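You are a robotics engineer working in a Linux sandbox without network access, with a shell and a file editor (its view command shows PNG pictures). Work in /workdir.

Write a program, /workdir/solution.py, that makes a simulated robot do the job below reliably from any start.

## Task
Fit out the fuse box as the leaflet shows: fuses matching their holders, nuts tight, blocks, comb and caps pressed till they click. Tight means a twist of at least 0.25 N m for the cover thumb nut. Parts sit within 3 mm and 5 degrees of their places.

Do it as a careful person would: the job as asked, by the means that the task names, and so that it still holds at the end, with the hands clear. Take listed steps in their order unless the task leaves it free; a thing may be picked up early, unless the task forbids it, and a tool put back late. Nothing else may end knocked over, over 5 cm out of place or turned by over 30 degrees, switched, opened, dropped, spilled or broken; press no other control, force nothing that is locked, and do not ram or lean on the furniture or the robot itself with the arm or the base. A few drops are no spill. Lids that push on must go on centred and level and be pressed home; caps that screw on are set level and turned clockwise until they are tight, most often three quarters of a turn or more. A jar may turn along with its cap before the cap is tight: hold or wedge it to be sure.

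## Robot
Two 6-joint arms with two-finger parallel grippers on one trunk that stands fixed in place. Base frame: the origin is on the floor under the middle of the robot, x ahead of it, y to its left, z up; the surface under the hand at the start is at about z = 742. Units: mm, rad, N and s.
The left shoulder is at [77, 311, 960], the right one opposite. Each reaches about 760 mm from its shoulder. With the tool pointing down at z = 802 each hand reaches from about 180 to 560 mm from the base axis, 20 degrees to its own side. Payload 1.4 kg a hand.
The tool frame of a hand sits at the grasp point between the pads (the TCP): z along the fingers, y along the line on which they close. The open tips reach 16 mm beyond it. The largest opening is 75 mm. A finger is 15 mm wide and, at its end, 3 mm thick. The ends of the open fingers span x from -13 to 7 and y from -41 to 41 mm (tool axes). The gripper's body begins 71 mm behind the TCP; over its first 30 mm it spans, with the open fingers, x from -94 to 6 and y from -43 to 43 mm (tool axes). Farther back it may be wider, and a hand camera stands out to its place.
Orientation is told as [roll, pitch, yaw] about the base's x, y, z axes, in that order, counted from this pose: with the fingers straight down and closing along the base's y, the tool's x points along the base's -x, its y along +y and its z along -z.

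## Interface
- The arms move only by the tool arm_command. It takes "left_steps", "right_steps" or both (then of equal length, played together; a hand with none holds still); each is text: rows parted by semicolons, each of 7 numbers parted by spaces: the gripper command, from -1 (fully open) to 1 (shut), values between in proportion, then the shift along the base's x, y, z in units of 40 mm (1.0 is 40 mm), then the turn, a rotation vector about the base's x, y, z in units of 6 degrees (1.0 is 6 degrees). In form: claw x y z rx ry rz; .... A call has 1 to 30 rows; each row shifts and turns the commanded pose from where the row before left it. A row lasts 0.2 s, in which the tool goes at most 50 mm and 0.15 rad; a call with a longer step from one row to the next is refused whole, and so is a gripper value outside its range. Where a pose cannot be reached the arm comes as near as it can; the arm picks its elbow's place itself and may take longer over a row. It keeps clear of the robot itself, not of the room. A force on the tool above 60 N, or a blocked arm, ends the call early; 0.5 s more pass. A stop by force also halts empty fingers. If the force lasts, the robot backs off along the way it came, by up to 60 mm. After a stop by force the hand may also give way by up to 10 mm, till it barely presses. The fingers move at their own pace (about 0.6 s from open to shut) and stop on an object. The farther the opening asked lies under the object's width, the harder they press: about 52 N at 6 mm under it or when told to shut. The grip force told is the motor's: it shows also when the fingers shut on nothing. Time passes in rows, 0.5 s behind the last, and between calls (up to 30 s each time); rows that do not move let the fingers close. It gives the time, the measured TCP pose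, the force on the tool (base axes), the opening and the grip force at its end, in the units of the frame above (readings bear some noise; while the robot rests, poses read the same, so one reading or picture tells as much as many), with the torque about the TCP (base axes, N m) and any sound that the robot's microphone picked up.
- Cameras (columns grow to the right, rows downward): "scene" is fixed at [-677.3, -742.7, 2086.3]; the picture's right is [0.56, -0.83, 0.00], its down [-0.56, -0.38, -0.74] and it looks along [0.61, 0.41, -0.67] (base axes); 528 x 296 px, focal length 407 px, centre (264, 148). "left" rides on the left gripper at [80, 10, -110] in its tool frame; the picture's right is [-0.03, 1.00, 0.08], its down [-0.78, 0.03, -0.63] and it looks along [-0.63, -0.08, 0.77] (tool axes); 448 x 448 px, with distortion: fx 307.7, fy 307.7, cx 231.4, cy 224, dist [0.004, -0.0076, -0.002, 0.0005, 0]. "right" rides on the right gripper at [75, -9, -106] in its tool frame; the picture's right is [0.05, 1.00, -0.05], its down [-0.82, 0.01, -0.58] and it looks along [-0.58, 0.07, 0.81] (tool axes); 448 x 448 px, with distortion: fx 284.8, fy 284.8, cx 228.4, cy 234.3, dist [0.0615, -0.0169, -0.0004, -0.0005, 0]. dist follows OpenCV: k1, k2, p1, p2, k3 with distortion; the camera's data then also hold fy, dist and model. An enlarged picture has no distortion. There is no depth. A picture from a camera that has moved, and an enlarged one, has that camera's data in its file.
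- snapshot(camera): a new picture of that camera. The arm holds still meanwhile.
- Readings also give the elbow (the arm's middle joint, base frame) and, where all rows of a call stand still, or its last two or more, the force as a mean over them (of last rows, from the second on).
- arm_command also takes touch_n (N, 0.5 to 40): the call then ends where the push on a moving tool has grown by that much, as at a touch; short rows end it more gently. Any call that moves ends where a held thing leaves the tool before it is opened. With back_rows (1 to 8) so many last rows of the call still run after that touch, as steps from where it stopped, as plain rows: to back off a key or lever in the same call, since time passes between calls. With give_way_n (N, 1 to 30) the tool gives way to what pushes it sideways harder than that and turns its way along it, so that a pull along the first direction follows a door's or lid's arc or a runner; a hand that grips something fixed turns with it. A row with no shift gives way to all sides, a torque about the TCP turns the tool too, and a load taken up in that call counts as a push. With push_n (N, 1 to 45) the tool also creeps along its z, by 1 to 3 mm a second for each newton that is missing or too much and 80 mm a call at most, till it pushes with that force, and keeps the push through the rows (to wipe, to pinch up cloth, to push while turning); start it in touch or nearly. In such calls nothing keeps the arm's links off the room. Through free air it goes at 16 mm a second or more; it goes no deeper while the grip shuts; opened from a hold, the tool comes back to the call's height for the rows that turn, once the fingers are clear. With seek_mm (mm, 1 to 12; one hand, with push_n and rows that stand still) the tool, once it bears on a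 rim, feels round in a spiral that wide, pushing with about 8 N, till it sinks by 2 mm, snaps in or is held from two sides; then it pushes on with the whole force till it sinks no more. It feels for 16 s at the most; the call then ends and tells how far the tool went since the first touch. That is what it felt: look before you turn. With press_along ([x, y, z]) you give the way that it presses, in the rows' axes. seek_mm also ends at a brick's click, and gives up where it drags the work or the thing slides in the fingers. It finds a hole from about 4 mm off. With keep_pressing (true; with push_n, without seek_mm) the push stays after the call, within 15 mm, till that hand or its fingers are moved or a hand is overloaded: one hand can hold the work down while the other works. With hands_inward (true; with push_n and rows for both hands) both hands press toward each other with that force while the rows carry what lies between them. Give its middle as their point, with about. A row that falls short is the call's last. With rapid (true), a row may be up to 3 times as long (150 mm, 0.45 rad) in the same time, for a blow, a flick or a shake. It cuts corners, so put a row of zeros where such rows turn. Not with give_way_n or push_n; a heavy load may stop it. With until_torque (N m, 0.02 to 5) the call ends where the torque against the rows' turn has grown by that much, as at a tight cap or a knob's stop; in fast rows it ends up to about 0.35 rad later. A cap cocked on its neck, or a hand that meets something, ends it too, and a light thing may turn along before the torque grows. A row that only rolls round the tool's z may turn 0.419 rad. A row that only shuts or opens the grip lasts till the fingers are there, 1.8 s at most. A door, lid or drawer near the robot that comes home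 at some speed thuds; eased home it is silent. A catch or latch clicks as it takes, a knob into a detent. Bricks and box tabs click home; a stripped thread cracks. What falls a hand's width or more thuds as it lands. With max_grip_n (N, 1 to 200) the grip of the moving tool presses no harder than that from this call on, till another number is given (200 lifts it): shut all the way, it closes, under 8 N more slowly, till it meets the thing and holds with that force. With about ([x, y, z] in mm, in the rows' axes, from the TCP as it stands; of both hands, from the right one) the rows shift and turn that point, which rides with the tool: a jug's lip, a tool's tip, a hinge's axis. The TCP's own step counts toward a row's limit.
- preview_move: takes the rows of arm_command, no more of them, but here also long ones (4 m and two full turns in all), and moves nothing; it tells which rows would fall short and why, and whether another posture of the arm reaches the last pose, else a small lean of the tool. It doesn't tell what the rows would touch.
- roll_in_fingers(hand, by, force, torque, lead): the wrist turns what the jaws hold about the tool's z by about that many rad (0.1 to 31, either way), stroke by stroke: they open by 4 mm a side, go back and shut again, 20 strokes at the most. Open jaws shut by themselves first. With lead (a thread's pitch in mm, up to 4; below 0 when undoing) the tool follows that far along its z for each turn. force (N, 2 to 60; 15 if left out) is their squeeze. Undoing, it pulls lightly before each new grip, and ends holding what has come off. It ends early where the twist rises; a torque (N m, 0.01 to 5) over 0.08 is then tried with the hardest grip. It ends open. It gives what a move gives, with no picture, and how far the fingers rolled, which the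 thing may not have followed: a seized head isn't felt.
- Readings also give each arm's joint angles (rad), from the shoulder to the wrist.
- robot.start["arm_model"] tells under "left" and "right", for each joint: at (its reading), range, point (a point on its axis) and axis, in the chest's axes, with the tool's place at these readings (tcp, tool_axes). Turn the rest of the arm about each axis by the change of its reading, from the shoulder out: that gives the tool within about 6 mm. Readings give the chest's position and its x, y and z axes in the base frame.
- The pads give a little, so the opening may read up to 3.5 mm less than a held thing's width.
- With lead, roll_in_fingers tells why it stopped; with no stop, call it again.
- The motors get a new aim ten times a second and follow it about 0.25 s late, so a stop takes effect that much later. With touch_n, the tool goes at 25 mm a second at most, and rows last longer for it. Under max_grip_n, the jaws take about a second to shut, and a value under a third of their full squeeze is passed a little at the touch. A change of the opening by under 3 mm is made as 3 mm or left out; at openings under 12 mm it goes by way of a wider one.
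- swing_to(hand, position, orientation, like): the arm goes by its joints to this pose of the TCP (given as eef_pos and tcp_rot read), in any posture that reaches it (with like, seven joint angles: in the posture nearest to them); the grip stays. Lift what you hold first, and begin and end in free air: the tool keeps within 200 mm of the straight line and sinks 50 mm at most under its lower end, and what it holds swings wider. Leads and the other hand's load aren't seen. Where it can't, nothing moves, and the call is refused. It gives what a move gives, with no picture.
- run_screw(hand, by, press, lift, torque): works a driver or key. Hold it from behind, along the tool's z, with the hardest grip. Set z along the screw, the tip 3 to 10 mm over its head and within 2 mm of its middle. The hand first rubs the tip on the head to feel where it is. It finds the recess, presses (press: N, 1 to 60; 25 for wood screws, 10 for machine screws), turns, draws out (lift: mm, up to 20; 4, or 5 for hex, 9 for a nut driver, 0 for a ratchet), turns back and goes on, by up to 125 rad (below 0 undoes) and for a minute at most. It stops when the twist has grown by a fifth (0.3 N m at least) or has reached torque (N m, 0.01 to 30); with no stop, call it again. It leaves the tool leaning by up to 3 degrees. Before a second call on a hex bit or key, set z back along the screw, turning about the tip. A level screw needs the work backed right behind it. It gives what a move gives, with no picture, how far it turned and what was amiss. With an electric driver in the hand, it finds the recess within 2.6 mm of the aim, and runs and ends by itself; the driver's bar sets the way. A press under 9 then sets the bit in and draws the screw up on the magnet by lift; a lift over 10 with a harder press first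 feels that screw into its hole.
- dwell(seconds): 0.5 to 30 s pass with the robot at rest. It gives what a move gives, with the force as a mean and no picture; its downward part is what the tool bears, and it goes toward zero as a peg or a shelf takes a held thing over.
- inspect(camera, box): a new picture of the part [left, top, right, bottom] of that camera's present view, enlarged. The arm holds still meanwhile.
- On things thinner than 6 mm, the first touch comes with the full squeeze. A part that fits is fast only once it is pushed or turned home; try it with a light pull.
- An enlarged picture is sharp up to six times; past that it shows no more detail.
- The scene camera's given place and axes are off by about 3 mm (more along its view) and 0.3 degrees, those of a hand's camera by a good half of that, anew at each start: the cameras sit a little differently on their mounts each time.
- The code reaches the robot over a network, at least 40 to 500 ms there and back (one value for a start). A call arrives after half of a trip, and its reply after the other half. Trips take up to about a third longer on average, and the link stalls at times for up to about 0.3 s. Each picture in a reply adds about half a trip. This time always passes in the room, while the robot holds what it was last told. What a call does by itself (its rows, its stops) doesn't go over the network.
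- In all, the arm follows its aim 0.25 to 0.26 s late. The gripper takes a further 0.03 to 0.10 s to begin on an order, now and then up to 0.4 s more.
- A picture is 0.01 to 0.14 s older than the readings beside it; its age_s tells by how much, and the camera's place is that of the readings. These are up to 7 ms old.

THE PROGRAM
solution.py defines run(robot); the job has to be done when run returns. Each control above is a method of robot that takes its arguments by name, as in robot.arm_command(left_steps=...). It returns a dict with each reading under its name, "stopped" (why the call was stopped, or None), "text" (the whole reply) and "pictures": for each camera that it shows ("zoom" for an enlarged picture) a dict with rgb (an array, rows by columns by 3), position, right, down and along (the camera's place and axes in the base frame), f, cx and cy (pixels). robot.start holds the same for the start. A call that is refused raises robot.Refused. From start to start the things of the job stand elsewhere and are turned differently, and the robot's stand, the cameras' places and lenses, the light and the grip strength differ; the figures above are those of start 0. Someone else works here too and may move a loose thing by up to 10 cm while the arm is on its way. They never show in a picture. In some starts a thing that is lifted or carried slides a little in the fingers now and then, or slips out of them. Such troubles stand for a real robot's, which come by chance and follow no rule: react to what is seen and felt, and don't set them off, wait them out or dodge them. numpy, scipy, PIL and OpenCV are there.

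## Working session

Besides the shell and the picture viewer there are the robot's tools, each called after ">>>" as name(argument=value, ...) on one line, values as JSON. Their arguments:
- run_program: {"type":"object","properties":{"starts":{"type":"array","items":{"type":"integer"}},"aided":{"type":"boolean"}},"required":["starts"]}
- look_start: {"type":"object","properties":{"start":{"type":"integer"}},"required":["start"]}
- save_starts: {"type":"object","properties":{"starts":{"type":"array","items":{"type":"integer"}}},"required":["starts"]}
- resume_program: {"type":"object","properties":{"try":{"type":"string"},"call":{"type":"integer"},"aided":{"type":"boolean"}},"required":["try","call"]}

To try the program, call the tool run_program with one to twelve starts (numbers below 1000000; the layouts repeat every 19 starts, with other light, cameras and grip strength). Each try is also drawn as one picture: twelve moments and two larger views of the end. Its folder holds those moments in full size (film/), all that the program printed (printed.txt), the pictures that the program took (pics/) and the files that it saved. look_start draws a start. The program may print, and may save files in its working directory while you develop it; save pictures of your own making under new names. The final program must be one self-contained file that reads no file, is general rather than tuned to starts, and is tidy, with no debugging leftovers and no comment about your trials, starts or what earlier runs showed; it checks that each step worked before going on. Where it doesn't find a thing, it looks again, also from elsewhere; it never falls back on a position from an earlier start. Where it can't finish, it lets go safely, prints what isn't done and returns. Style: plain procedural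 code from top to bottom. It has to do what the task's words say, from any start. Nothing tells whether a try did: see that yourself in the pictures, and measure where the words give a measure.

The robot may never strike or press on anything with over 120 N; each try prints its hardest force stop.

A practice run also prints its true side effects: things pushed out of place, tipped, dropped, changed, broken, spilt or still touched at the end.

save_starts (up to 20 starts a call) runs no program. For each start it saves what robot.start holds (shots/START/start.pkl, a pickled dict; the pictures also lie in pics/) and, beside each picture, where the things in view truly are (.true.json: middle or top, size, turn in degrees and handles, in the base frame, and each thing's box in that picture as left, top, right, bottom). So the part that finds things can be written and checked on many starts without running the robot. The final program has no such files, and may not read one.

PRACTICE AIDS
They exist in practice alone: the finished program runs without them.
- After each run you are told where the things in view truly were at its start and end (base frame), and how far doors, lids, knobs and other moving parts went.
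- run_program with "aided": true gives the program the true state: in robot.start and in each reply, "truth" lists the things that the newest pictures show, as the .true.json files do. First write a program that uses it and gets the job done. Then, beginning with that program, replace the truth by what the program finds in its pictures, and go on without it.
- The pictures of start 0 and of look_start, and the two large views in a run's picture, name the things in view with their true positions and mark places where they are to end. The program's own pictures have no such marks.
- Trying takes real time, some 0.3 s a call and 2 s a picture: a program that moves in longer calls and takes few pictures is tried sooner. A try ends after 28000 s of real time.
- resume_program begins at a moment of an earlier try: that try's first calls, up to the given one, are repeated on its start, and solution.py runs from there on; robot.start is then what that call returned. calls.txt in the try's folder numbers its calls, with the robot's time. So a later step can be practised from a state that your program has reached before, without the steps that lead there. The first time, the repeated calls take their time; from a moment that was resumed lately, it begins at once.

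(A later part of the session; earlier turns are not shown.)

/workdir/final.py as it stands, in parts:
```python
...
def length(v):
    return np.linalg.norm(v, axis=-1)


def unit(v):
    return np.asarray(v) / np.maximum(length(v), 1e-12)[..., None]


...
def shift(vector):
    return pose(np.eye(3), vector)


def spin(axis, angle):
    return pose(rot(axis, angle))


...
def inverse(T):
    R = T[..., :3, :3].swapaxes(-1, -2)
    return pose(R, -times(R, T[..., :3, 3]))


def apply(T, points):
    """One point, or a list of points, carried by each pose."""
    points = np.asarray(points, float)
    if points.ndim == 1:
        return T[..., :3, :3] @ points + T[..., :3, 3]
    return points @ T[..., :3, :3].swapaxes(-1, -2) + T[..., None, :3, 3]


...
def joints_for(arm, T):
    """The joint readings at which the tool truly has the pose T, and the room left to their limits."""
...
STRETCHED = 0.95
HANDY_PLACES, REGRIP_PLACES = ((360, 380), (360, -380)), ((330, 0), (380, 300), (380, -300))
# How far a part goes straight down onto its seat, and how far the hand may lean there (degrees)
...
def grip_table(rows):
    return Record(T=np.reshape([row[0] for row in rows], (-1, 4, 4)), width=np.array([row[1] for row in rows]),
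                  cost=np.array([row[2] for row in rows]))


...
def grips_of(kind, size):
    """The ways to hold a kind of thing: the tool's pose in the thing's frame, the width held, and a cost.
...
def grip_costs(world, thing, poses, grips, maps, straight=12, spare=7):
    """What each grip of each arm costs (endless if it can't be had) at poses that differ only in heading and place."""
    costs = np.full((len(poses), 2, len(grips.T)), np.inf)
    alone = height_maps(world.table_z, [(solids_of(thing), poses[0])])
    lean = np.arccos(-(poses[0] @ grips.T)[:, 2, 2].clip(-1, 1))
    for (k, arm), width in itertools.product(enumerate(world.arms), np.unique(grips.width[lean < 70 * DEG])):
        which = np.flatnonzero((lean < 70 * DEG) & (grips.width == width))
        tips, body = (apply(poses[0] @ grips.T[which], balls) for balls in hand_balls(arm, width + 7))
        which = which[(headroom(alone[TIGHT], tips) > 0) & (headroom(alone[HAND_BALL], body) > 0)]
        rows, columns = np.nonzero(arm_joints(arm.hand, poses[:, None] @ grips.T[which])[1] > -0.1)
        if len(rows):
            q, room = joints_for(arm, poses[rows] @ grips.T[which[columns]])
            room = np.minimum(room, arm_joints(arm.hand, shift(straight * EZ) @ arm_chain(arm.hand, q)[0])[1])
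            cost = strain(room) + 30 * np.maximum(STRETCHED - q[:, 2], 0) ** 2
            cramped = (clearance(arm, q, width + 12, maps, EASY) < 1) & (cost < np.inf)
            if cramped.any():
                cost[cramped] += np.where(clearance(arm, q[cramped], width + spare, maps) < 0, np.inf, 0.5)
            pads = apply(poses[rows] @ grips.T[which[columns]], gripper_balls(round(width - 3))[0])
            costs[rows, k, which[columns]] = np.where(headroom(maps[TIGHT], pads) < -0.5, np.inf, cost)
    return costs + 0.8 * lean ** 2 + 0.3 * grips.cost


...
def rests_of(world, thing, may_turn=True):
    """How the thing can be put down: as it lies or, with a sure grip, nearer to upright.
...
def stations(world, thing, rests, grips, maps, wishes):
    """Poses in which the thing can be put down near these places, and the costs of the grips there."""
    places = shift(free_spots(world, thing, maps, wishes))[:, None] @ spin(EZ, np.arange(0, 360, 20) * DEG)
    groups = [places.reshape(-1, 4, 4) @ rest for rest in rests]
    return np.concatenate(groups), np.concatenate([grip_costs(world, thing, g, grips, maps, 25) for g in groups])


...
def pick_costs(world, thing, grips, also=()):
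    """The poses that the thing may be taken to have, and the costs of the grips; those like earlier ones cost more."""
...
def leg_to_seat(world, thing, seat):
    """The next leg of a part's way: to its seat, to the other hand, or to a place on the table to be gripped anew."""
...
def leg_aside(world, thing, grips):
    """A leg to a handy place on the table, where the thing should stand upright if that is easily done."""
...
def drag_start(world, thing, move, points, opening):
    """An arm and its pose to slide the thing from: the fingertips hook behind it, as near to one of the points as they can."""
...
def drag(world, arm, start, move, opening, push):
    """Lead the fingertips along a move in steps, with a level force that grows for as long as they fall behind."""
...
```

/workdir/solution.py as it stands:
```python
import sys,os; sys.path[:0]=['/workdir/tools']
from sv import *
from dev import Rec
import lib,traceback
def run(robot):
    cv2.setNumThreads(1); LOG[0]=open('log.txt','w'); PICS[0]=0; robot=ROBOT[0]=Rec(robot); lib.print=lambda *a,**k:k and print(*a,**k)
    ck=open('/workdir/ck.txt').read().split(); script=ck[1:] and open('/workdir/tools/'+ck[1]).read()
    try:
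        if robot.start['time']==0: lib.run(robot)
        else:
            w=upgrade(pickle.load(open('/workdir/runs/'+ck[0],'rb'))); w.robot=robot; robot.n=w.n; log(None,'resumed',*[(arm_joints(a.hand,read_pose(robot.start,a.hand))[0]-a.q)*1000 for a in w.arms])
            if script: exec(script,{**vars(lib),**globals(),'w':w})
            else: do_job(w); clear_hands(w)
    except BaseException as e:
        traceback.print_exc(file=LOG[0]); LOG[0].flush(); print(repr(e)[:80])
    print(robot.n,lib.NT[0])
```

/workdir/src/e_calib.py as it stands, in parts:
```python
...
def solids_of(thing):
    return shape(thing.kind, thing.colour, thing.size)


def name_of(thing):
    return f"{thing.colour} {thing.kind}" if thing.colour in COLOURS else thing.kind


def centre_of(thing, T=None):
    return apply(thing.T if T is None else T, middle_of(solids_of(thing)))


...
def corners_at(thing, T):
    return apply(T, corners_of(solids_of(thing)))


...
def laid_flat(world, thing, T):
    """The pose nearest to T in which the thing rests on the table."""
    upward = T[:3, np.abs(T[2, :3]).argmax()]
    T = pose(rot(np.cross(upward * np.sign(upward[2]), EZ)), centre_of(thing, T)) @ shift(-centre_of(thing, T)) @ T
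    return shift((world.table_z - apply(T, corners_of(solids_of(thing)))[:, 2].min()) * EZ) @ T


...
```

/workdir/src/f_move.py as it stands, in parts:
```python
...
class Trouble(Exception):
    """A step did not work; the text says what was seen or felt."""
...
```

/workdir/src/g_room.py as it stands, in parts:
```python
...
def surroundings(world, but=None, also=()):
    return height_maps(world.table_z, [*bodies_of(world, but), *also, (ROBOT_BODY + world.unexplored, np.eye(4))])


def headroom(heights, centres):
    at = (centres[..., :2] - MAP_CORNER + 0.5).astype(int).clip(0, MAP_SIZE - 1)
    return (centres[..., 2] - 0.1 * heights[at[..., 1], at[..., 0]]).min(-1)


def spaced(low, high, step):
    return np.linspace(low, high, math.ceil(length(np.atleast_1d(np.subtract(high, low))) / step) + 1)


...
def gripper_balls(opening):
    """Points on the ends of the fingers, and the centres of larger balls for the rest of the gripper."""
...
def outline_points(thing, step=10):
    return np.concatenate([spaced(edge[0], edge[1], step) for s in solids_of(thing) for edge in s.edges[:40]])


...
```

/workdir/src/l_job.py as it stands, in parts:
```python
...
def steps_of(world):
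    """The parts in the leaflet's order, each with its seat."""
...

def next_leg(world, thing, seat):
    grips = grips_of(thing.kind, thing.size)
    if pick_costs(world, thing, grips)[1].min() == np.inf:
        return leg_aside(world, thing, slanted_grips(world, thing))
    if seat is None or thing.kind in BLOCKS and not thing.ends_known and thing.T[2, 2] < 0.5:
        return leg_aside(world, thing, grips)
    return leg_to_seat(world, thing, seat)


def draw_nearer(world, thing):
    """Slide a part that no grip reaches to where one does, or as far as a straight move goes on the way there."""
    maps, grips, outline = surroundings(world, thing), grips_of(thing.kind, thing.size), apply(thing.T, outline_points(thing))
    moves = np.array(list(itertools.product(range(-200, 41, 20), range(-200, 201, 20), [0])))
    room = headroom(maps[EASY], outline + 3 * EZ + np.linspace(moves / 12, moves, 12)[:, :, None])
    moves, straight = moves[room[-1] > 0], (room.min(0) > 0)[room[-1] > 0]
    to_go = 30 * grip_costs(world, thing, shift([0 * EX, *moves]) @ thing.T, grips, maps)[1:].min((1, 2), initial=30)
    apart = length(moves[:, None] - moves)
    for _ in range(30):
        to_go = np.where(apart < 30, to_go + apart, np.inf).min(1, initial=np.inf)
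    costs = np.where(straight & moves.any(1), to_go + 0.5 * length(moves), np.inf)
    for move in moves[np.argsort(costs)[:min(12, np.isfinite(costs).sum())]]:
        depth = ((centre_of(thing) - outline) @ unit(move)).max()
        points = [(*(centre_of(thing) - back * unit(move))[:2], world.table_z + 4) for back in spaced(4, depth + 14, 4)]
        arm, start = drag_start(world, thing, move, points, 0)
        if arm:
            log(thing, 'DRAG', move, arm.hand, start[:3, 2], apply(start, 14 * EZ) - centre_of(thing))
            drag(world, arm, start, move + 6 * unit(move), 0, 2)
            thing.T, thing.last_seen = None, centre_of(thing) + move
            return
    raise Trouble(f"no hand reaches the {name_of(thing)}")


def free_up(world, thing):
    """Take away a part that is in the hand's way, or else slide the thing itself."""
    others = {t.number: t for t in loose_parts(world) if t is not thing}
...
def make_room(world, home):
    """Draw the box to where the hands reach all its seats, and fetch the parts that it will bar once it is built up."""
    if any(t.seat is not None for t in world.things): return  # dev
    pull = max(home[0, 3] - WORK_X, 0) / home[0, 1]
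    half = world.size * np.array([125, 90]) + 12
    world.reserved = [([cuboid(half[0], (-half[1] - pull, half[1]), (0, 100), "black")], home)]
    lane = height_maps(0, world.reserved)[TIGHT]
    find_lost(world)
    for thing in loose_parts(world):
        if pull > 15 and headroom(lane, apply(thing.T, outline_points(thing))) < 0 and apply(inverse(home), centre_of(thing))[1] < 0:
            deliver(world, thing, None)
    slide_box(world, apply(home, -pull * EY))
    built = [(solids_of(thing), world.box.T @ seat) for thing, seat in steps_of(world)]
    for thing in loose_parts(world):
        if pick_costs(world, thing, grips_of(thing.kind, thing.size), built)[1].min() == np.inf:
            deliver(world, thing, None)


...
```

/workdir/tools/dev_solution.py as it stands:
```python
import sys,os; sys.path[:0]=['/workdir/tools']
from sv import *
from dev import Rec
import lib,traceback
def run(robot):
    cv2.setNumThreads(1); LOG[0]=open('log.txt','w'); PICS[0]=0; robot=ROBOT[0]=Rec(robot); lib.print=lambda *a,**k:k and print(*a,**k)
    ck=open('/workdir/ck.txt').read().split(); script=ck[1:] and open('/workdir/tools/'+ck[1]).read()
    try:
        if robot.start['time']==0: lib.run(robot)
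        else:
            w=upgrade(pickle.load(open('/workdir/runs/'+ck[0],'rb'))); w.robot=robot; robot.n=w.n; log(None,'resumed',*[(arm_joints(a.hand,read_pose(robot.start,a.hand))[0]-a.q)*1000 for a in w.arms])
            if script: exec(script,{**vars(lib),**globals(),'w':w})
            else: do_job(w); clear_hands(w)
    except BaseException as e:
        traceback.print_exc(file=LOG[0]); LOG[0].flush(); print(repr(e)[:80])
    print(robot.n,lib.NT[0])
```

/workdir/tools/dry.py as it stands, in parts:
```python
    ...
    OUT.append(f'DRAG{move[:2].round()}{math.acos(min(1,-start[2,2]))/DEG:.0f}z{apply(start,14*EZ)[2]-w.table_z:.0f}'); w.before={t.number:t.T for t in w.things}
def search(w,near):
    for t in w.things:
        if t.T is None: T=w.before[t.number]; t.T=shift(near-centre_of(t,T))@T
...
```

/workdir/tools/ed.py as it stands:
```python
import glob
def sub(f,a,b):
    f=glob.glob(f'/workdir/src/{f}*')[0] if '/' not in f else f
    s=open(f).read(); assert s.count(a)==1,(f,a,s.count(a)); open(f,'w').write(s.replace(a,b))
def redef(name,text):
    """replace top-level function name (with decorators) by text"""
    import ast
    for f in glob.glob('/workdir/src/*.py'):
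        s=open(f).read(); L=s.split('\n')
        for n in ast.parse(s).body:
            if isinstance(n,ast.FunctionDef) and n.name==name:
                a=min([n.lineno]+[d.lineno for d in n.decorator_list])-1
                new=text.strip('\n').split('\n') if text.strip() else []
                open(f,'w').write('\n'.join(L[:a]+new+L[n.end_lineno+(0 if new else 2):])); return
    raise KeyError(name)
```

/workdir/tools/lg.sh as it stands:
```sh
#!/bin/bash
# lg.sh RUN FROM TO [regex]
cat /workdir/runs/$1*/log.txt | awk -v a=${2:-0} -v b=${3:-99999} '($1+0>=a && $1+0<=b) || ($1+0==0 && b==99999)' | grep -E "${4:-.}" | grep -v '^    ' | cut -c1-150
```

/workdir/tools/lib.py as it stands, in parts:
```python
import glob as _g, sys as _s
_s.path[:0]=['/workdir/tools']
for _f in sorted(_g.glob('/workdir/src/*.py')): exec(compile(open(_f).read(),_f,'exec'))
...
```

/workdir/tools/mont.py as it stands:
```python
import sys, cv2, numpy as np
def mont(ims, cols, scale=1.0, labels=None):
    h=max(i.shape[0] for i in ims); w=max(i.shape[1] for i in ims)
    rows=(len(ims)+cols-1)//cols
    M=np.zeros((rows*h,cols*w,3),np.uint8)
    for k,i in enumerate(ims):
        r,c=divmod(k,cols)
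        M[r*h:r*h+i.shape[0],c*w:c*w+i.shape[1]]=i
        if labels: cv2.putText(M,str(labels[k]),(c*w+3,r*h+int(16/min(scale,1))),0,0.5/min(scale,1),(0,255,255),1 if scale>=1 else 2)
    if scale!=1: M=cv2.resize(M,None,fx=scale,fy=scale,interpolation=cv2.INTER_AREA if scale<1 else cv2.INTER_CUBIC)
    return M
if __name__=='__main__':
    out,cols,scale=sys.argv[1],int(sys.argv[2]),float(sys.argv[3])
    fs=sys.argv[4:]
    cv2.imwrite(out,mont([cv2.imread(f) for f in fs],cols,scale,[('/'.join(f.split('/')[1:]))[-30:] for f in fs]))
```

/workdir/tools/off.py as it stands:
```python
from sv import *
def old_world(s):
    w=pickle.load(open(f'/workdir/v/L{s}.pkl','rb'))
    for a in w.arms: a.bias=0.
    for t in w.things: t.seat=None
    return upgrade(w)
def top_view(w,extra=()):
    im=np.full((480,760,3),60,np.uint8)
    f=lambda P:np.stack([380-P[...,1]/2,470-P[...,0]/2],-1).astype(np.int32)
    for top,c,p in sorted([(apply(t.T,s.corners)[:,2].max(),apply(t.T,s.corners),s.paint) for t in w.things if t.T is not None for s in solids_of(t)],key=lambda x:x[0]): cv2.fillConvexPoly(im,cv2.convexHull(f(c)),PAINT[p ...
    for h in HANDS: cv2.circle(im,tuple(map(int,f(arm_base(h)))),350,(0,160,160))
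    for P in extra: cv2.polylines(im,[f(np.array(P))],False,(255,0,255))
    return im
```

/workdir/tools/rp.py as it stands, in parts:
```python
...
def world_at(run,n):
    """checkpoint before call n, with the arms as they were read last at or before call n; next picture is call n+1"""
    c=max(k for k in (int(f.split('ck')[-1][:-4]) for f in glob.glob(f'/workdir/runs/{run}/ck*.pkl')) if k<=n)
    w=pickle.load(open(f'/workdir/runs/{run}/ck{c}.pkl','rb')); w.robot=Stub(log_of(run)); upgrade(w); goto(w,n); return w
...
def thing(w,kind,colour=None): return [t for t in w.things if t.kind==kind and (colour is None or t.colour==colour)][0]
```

```bash
cd /workdir && cat > /tmp/e2.py <<'EOF'
import sys; sys.path[:0]=['/workdir/tools']
from ed import *
redef('slanted_grips','''
def slanted_grips(thing):
    """Grips with one finger lower than the other, which need a wider opening. They take a thing that is propped up
    or lies too far off for other grips, but serve only to bring it to a better place."""
    grips, found = grips_of(thing.kind, thing.size), []
    if np.abs(thing.T[2, :3]).max() < math.cos(7 * DEG):
        widths = grips.width + 5 * np.round(8 * np.abs((thing.T @ grips.T)[:, 2, 1]))
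        return Record(T=grips.T, width=np.minimum(widths, FULL_OPENING - 7), cost=grips.cost + 5)
    levels = corners_at(thing, thing.T)[:, 2]
    for T, width in zip(thing.T @ grips.T, grips.width):
        for slant in np.array([-35, -25, -15, 15, 25, 35]) * DEG if T[2, 2] < -0.55 else ():
            slanted = T @ shift(14 * EZ) @ spin(EX, slant) @ shift(-14 * EZ)
            across = round(width + 0.5 * np.ptp(levels) * abs(slant))
            lower, upper = np.sort(apply(slanted, gripper_balls(across + 7)[0][:12])[:, 2].reshape(2, -1).min(1))
            if 1.3 + (across + 7 + width) / 2 * abs(slanted[2, 1]) < 0.65 * np.ptp(levels):
                slanted[2, 3] += max(levels.min() + 1.3 - lower, levels.max() - np.clip(0.45 * np.ptp(levels), 9, 17) - upper)
                found.append((inverse(thing.T) @ slanted, across, 3 + 8 * abs(slant)))
    return grip_table(found)
''')
sub('i_','''            costs[rows, k, which[columns]] = np.where(headroom(maps[TIGHT], pads) < -0.5, np.inf, cost)
''','''            cost += headroom(maps[EASY], pads) < -0.5
            costs[rows, k, which[columns]] = np.where(headroom(maps[TIGHT], pads) < -0.5, np.inf, cost)
''')
redef('next_leg','''
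def next_leg(world, thing, seat):
    """The next leg to the seat if there is a way to it, or else to a handy place: by a sure grip, or failing that by a slanted one."""
    if seat is not None and (thing.kind not in BLOCKS or thing.ends_known or thing.T[2, 2] > 0.5):
        leg = leg_to_seat(world, thing, seat)
        if leg.cost < np.inf:
            return leg
    leg = leg_aside(world, thing, grips_of(thing.kind, thing.size))
    return leg if leg.cost < np.inf else leg_aside(world, thing, slanted_grips(thing))
''')
redef('draw_nearer','''
def draw_nearer(world, thing):
    """Slide a part that no grip reaches to where one does, or as far as a straight move goes on the way there."""
    maps, outline = surroundings(world, thing), apply(thing.T, outline_points(thing))
    moves = np.array(list(itertools.product(range(-200, 1, 20), range(-200, 201, 20), [0])))
    room = headroom(maps[EASY], outline + 3 * EZ + np.linspace(moves / 12, moves, 12)[:, :, None])
    moves, straight = moves[room[-1] > 0], (room.min(0) > 0)[room[-1] > 0]
    flat = Record(**{**vars(thing), "T": laid_flat(world, thing, thing.T)})
    to_go = 30 * np.min([grip_costs(world, thing, shift([0 * EX, *moves]) @ flat.T, grips, maps)[1:].min((1, 2), initial=30)
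                         for grips in (grips_of(thing.kind, thing.size), slanted_grips(flat))], 0)
    apart = length(moves[:, None] - moves)
    for _ in range(30):
        to_go = np.where(apart < 30, to_go + apart, np.inf).min(1, initial=np.inf)
    costs = np.where(straight & moves.any(1), to_go + 0.5 * length(moves), np.inf)
    for move in moves[np.argsort(costs)[:min(12, np.isfinite(costs).sum())]]:
        depth = ((centre_of(thing) - outline) @ unit(move)).max()
        points = [(*(centre_of(thing) - back * unit(move))[:2], world.table_z + 4) for back in spaced(4, depth + 14, 4)]
        arm, start = drag_start(world, thing, move, points, 0)
        if arm:
            log(thing, 'DRAG', move, arm.hand, start[:3, 2], apply(start, 14 * EZ) - centre_of(thing))
            drag(world, arm, start, move + 6 * unit(move), 0, 2 * (np.ptp(outline[:, 2]) < 30))
            thing.T, thing.last_seen = None, centre_of(thing) + move
            return
    raise Trouble(f"no hand reaches the {name_of(thing)}")
''')
EOF
python3 /tmp/e2.py; tools/lg.sh 043_start256 200 1500 'LEG|DRAG|TROU|SLIDE|closed' | grep -i -E "comb|TROU|SLIDE" | cut -c1-150 | head -30; tools/lg.sh 043_start233 200 1500 'LEG|DRAG|TROU|SLIDE|closed' | grep -i -E "comb|bfuse|TROU|SLIDE" | cut -c1-150 | head -40
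```

```text
263 box SLIDE -133.1 ('left', array([ 0.34,  0.  , -0.94])) 
360 comb LEG left inf table 56.4 27 [776 289] 
360 comb DRAG [20.0 60 0.0] left [0.8 -0.0 -0.6] [-9.7 -29.2 -0.6] 
381 comb LEG left inf table 56.4 27 [812 332] 
381  TROUBLE no hand reaches the comb @ make_room deliver free_up draw_nearer 
388 comb LEG left inf table 56.4 27 [812 332] 
388  TROUBLE no hand reaches the comb @ make_room deliver free_up draw_nearer 
395 comb LEG left inf table 56.4 27 [812 332] 
395  TROUBLE no hand reaches the comb @ make_room deliver free_up draw_nearer 
402 comb LEG left inf table 56.4 27 [812 332] 
402  TROUBLE no hand reaches the comb @ make_room deliver free_up draw_nearer 
409 comb LEG left inf table 56.4 27 [812 332] 
409  TROUBLE no hand reaches the comb @ make_room deliver free_up draw_nearer 
416 comb LEG left inf table 56.4 27 [812 332] 
416  TROUBLE no hand reaches the comb @ do_job persist make_room deliver free_up draw_nearer 
283 box SLIDE -151.3 ('left', array([ 0.42, -0.01, -0.91])) 
314 box SLIDE -15.8 ('left', array([ 0.,  0., -1.])) 
329 bfuse LEG left 8.3 table 62.0 21 [733 16.2] 
345 bfuse closed .00 21 [0.1 0.6 -0.1 4.1 -1.6 0.8] 
345  TROUBLE the fingers closed to 0.0 mm, not on the blue fuse @ make_room deliver pick_up close_on 
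356 comb LEG left inf table 56.4 25 [783 378] 
356 comb DRAG [-140 180 0.0] left [0.9 -0.1 -0.5] [14.5 -18.6 6.9] 
391 comb LEG left 7.3 table 42.3 7 [647 562] 
403 comb closed 4.6 7 [0.2 -0.5 -0.3 -0.6 -0.9 1.5] 
504  TROUBLE stopped in row 5 (right hand): the held thing left the tool; the commanded pose is now the measured one @ fit_part deliver put_down come_
786 comb LEG left 5.8 hand 25.0 5.8 [276 513] 
797 comb closed 4.6 5.8 [0.1 0.1 0.1 0.4 -0.1 0.4] 
809 comb closed 8.7 9.4 [0.0 0.2 -0.1 -0.0 1.4 0.6] 
1250 bfuse LEG left inf seat 179.9 9.8 [732 17.6] 
1250 bfuse DRAG [-80 20.0 0.0] left [0.8 -0.4 -0.5] [18.4 -4.6 15.5] 
1273 bfuse LEG left inf table 62.0 13 [748 3.1] 
1273  TROUBLE no hand reaches the blue fuse @ fit_part deliver free_up draw_nearer 
1280 bfuse LEG left inf table 62.0 13 [748 3.1] 
1280  TROUBLE no hand reaches the blue fuse @ fit_part deliver free_up draw_nearer 
1287 bfuse LEG left inf table 62.0 13 [748 3.1] 
1287  TROUBLE no hand reaches the blue fuse @ fit_part deliver free_up draw_nearer 
1294 bfuse LEG left inf table 62.0 13 [748 3.1] 
1294  TROUBLE no hand reaches the blue fuse @ fit_part deliver free_up draw_nearer 
1301 bfuse LEG left inf table 62.0 13 [748 3.1] 
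1301  TROUBLE no hand reaches the blue fuse @ fit_part deliver free_up draw_nearer 
1308 bfuse LEG left inf table 62.0 13 [748 3.1] 
```

```bash
cd /workdir && cat > /tmp/t1.py <<'EOF'
import sys; sys.path[:0]=['/workdir/tools']
from rp import *
import lib,time
def show(w,t,seat):
    t0=time.time(); g=grips_of(t.kind,t.size)
    built=[(solids_of(x), w.box.T @ s) for x, s in steps_of(w)]
    print(name_of(t),centre_of(t).round(),'up',t.T[2,:3].round(2),'regular',pick_costs(w,t,g)[1].min().round(1),'built',pick_costs(w,t,g,built)[1].min().round(1),'slanted',pick_costs(w,t,slanted_grips(t))[1].min().round(1))
    leg=next_leg(w,t,seat); T=leg.start@leg.grip
    print('  leg',leg.arm.hand,round(leg.cost,1),'end' if leg.end is not None else 'seat',round(math.acos(-T[2,2])/DEG),'slant',round(math.asin(T[2,1])/DEG),leg.width,'q2',joints_for(leg.arm,T)[0][2].round(2),round(time.time()-t0,1))
    if leg.cost==np.inf:
        lib.drag=lambda w,a,s,m,o,p:print('  drag',m.round(),a.hand,s[:3,2].round(2),p,'q2',joints_for(a,s)[0][2].round(2),apply(s,14*EZ)-centre_of(t))
        try: draw_nearer(w,t)
        except Trouble as e: print('  ',e)
        print('  ',round(time.time()-t0,1))
lib.log=lambda *a,**k:None
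for run,n,kind,col in [('043_start256',360,'comb',None),('043_start233',329,'fuse','blue'),('043_start233',356,'fuse','blue'),('043_start233',356,'comb',None),('043_start233',1250,'fuse','blue'),('043_start233',1273,'fuse','blue'),('043_start228',329,'holder','yellow')]:
    w=world_at(run,n); t=thing(w,kind,col); seat=[s for x,s in steps_of(w) if x is t][0]
    print(run,n); show(w,t,seat if n>1000 else None)
EOF
python3 /tmp/t1.py
```

```text
043_start256 360
comb [776. 289. 744.] up [0. 1. 0.] regular inf built inf slanted 9.3
  leg left inf end 56 slant 9 27 q2 0.39 0.7
  drag [-26.   0.   0.] left [ 0.79 -0.21 -0.57] 2 q2 0.67 [19.55  0.    5.95]
   1.2
043_start233 329
blue fuse [733.  16. 760.] up [-0.  0.  1.] regular inf built inf slanted 8.3
  leg left 11.6 end 58 slant 22 21 q2 0.57 0.9
043_start233 356
blue fuse [732.  18. 760.] up [-0. -0.  1.] regular 5.7 built 5.7 slanted 9.3
  leg left 12.5 end 58 slant 22 21 q2 0.55 0.9
043_start233 356
comb [783. 378. 746.] up [-0.  1. -0.] regular inf built inf slanted inf
  leg left inf end 56 slant 9 25 q2 0.38 0.4
  drag [-64.  85.   0.] left [ 0.86 -0.12 -0.5 ] 2 q2 0.52 [ 14.3  -19.07   6.88]
   1.0
043_start233 1250
blue fuse [732.  18. 760.] up [-0. -0.  1.] regular 5.7 built 5.7 slanted 9.3
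  leg left 12.5 end 58 slant 22 21 q2 0.55 1.2
043_start233 1273Traceback (most recent call last):
  File "/tmp/t1.py", line 18, in <module>
    print(run,n); show(w,t,seat if n>1000 else None)
                  ~~~~^^^^^^^^^^^^^^^^^^^^^^^^^^^^^^
  File "/tmp/t1.py", line 7, in show
    print(name_of(t),centre_of(t).round(),'up',t.T[2,:3].round(2),'regular',pick_costs(w,t,g)[1].min().round(1),'built',pick_costs(w,t,g,built)[1].min().round(1),'slanted',pick_costs(w,t,slanted_grips(t))[1].min().round(1))
                     ~~~~~~~~~^^^
  File "/workdir/src/e_calib.py", line 18, in centre_of
    return apply(thing.T if T is None else T, middle_of(solids_of(thing)))
  File "/workdir/src/a_kin.py", line 72, in apply
    return T[..., :3, :3] @ points + T[..., :3, 3]
           ~^^^^^^^^^^^^^
TypeError: 'NoneType' object is not subscriptable
```

```bash
cd /workdir && cat > /tmp/t2.py <<'EOF'
import sys; sys.path[:0]=['/workdir/tools']
from rp import *
import lib,time
from off import top_view
lib.log=lambda *a,**k:None
for run,n,kind,col,sl in [('043_start256',360,'comb',None,1),('043_start233',356,'fuse','blue',0)]:
    w=world_at(run,n); t=thing(w,kind,col)
    g=slanted_grips(t) if sl else grips_of(kind,t.size)
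    starts,picks=pick_costs(w,t,g)
    for s,k,j in zip(*np.nonzero(np.isfinite(picks))):
        T=starts[s]@g.T[j]; print(k,j,picks[s,k,j].round(1),round(math.acos(-T[2,2])/DEG),round(math.asin(T[2,1])/DEG),g.width[j],joints_for(w.arms[k],T)[0].round(2))
    maps=surroundings(w,t,w.reserved)
    ok=np.isfinite(picks.min(0))
    for wish in [(360,380),(420,420),(480,450),(540,450),(450,550)]:
        pl,puts=stations(w,t,rests_of(w,t,False),g,maps,[wish]); print(wish,pl[0,:2,3].round(),puts.min(0)[ok].round(1))
EOF
python3 /tmp/t2.py
```

```text
0 173 9.3 46 19 8 [-0.01  1.43  0.54  0.33  0.01 -0.55]
(360, 380) [278. 291.] [inf]
(420, 420) [398. 541.] [3.]
(480, 450) [518. 441.] [3.]
(540, 450) [518. 441.] [3.]
(450, 550) [398. 591.] [3.]
0 168 5.7 60 0 9.817 [-0.41  1.44  0.6   0.03  0.05  0.01]
0 408 5.7 60 0 9.817 [-0.41  1.44  0.6   0.03  0.05  0.01]
(360, 380) [290. 410.] [inf inf]
(420, 420) [420. 480.] [inf inf]
(480, 450) [500. 480.] [inf inf]
(540, 450) [530. 460.] [inf inf]
(450, 550) [450. 550.] [inf inf]
```

```bash
cd /workdir && cat > /tmp/e3.py <<'EOF'
import sys; sys.path[:0]=['/workdir/tools']
from ed import *
sub('i_','''HANDY_PLACES, REGRIP_PLACES = ((360, 380), (360, -380)), ((330, 0), (380, 300), (380, -300))''','''HANDY_PLACES, REGRIP_PLACES = ((360, 380), (360, -380), (500, 480), (500, -480)), ((330, 0), (380, 300), (380, -300))''')
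sub('i_','''    return np.concatenate(groups), np.concatenate([grip_costs(world, thing, g, grips, maps, 25) for g in groups])
''','''    poses, costs = np.concatenate(groups), np.concatenate([grip_costs(world, thing, g, grips, maps, 25) for g in groups])
    return poses, costs + 0.02 * np.maximum(poses[:, 0, 3, None, None] - 420, 0)
''')
sub('l_','''built)[1].min() == np.inf:''','''built)[1].min() > 4:''')
EOF
python3 /tmp/e3.py; sed -i "s/('043_start233',1273,'fuse','blue')/('043_start233',1280,'fuse','blue')/" /tmp/t1.py; python3 /tmp/t1.py; cat v/cks2.txt | wc -w
```

```text
043_start256 360
comb [776. 289. 744.] up [0. 1. 0.] regular inf built inf slanted 9.3
  leg left 14.3 end 46 slant 19 8 q2 0.54 0.9
043_start233 329
blue fuse [733.  16. 760.] up [-0.  0.  1.] regular inf built inf slanted 8.3
  leg left 11.6 end 58 slant 22 21 q2 0.57 1.3
043_start233 356
blue fuse [732.  18. 760.] up [-0. -0.  1.] regular 5.7 built 5.7 slanted 9.3
  leg left 12.5 end 58 slant 22 21 q2 0.55 1.2
043_start233 356
comb [783. 378. 746.] up [-0.  1. -0.] regular inf built inf slanted inf
  leg left inf end 56 slant 9 25 q2 0.38 0.6
  drag [-64.  85.   0.] left [ 0.86 -0.12 -0.5 ] 2 q2 0.52 [ 14.3  -19.07   6.88]
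   1.2
043_start233 1250
blue fuse [732.  18. 760.] up [-0. -0.  1.] regular 5.7 built 5.7 slanted 9.3
  leg left 12.5 end 58 slant 22 21 q2 0.55 1.5
043_start233 1280
blue fuse [748.   3. 746.] up [-1. -0. -0.] regular inf built inf slanted inf
  leg left inf end 62 slant 19 13 q2 0.38 1.3
   no hand reaches the blue fuse
   3.8
043_start228 329
yellow holder [441.  -7. 770.] up [0.94 0.14 0.31] regular inf built inf slanted 2.4
  leg right 6.3 end 19 slant -18 45.70592 q2 1.62 0.8
16
```

```bash
cd /workdir && time python3 tools/dry.py $(cat v/cks2.txt) 2>&1 | cut -c1-330
```

```text
191 [534.  78.] 30 DRAG[-88.   0.]5z30 yholL42s comL38s com:(5.8) nut:e85/35 DRAG[88. -0.]35z8
192 [512. 121.] 22 DRAG[-66.  -5.]0z28 com:e73/40 com:(7.9) DRAG[66.  5.]35z7
197 [504. -38.] 27 DRAG[-57.  26.]5z26 comL51s yhol:e86/15 com:(5.6) cap:e89/10 DRAG[ 57. -26.]10z7
203 [510.  65.] 28 DRAG[-64.   2.]5z27 comL42s!58 yhol:e89/5 com:(6.1) DRAG[64. -2.]35z7
204 [505. -41.] 27 DRAG[-59.   4.]5z28 comL47s com:(5.3) gfus:e85/20 DRAG[59. -4.]35z7
205 [523.  27.] 25 DRAG[-77.   7.]10z28 comR42s ghol:e88/5 com:(4.9) cap:e87/20 DRAG[77. -7.]35z7
206 [512.  98.] 27 DRAG[-65. -15.]5z27 com:e79/40 com:(7.3) nut:e84/30 DRAG[65. 15.]40z7
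207 [ 573. -102.] 31 DRAG[-127.   30.]10z26 DRAG[-126.   42.]65z21 DRAG[-46.   0.]60z14 com:(5.4) gfus:e78/15 DRAG[127. -30.]40z7
200 [492. -42.] 24 DRAG[-46.  -2.]5z26 comL42s com:(4.9) DRAG[46.  2.]40z7
201 [504. -18.] 30 DRAG[-58.  -4.]5z26 comL15s yholL52s bhol:e86/10 ghol:e89/20 com:(4.9) DRAG[58.  4.]40z7
202 [530.  -5.] 27 DRAG[-84.  -5.]10z29 capR55s capR50!45 bhol:e87/5 com:(7.3) nut:e87/15 DRAG[84.  5.]35z7
209 [545. -47.] 30 DRAG[-99.   5.]10z29 comL38s!61 com:(5.2) DRAG[99. -5.]35z7
212 [594. 133.] 30 DRAG[-148.  -21.]15z29 DRAG[-66. -22.]50z16 capR52s!42 com:(4.9) covR30!68 cov:(3.3) cap:e86/30 cap:(2.6) DRAG[148.  21.]35z7
213 [581. -34.] 25 DRAG[-135.   24.]20z27 rfusL60!63 DRAG[-26.   0.]60z18 bhol:e88/5 ghol:e87/15 yhol:e89/20 com:e89/10 com:(5.7) DRAG[135. -24.]40z7
214 [594.  20.] 34 DRAG[-148.    3.]20z28 bfusL60!59 DRAG[-63. 125.]50z10 comL51s com:(5.6) DRAG[148.  -3.]35z7
218 [582.  26.] 33 DRAG[-136.   -2.]20z29 DRAG[-86. -21.]55z16 comL51s com:(5.1) cap:(2.7) DRAG[136.   2.]35z7
real	1m46.113s
user	3m19.463s
sys	0m5.222s
```

```bash
cd /workdir && sed -i 's/OUT.append(f.DRAG{move\[:2\].round()}/OUT.append(f\x27DRAG{w.dragged}{move[:2].round()}/; s/^def search(w,near):/_ds=lib.drag_start\ndef drag_start(w,t,*a): w.dragged=tag(t)+str(centre_of(t)[:2].round()); return _ds(w,t,*a)\nlib.drag_start=drag_start\ndef search(w,near):/' tools/dry.py && python3 tools/dry.py $(cat v/cks2.txt | tr ' ' '\n' | grep -E "t(202|207|212|213|218)") 2>&1 | cut -c1-330
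```

```text
207 [ 573. -102.] 31 DRAGbox[ 573. -102.][-127.   30.]10z26 DRAGghol[765. 427.][-126.   42.]65z21 DRAGcom[765. 199.][-46.   0.]60z14 com:(5.4) gfus:e78/15 DRAGbox[450. -72.][127. -30.]40z7
202 [530.  -5.] 27 DRAGbox[530.  -5.][-84.  -5.]10z29 capR55s capR50!45 bhol:e87/5 com:(7.3) nut:e87/15 DRAGbox[450. -10.][84.  5.]35z7
212 [594. 133.] 30 DRAGbox[594. 133.][-148.  -21.]15z29 DRAGyhol[651. 614.][-66. -22.]50z16 capR52s!42 com:(4.9) covR30!68 cov:(3.3) cap:e86/30 cap:(2.6) DRAGbox[450. 112.][148.  21.]35z7
213 [581. -34.] 25 DRAGbox[581. -34.][-135.   24.]20z27 rfusL60!63 DRAGyhol[763. 251.][-26.   0.]60z18 bhol:e88/5 ghol:e87/15 yhol:e89/20 com:e89/10 com:(5.7) DRAGbox[450. -10.][135. -24.]40z7
218 [582.  26.] 33 DRAGbox[582.  26.][-136.   -2.]20z29 DRAGnut[740. -72.][-86. -21.]55z16 comL51s com:(5.1) cap:(2.7) DRAGbox[450.  25.][136.   2.]35z7
```

```bash
cd /workdir && cp -r src src_044 && echo "-" > ck.txt && cp tools/dev_solution.py solution.py && python3 tools/build.py | tail -3; df -h /workdir | tail -1; du -sh runs
```

```text
lines 2251 undefined {'trouble'} unused set() long 8
undefined in persist {'trouble'}
undefined in run {'trouble'}
/dev/vda        252G   10G   72G  13% /
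8.2G	runs
```

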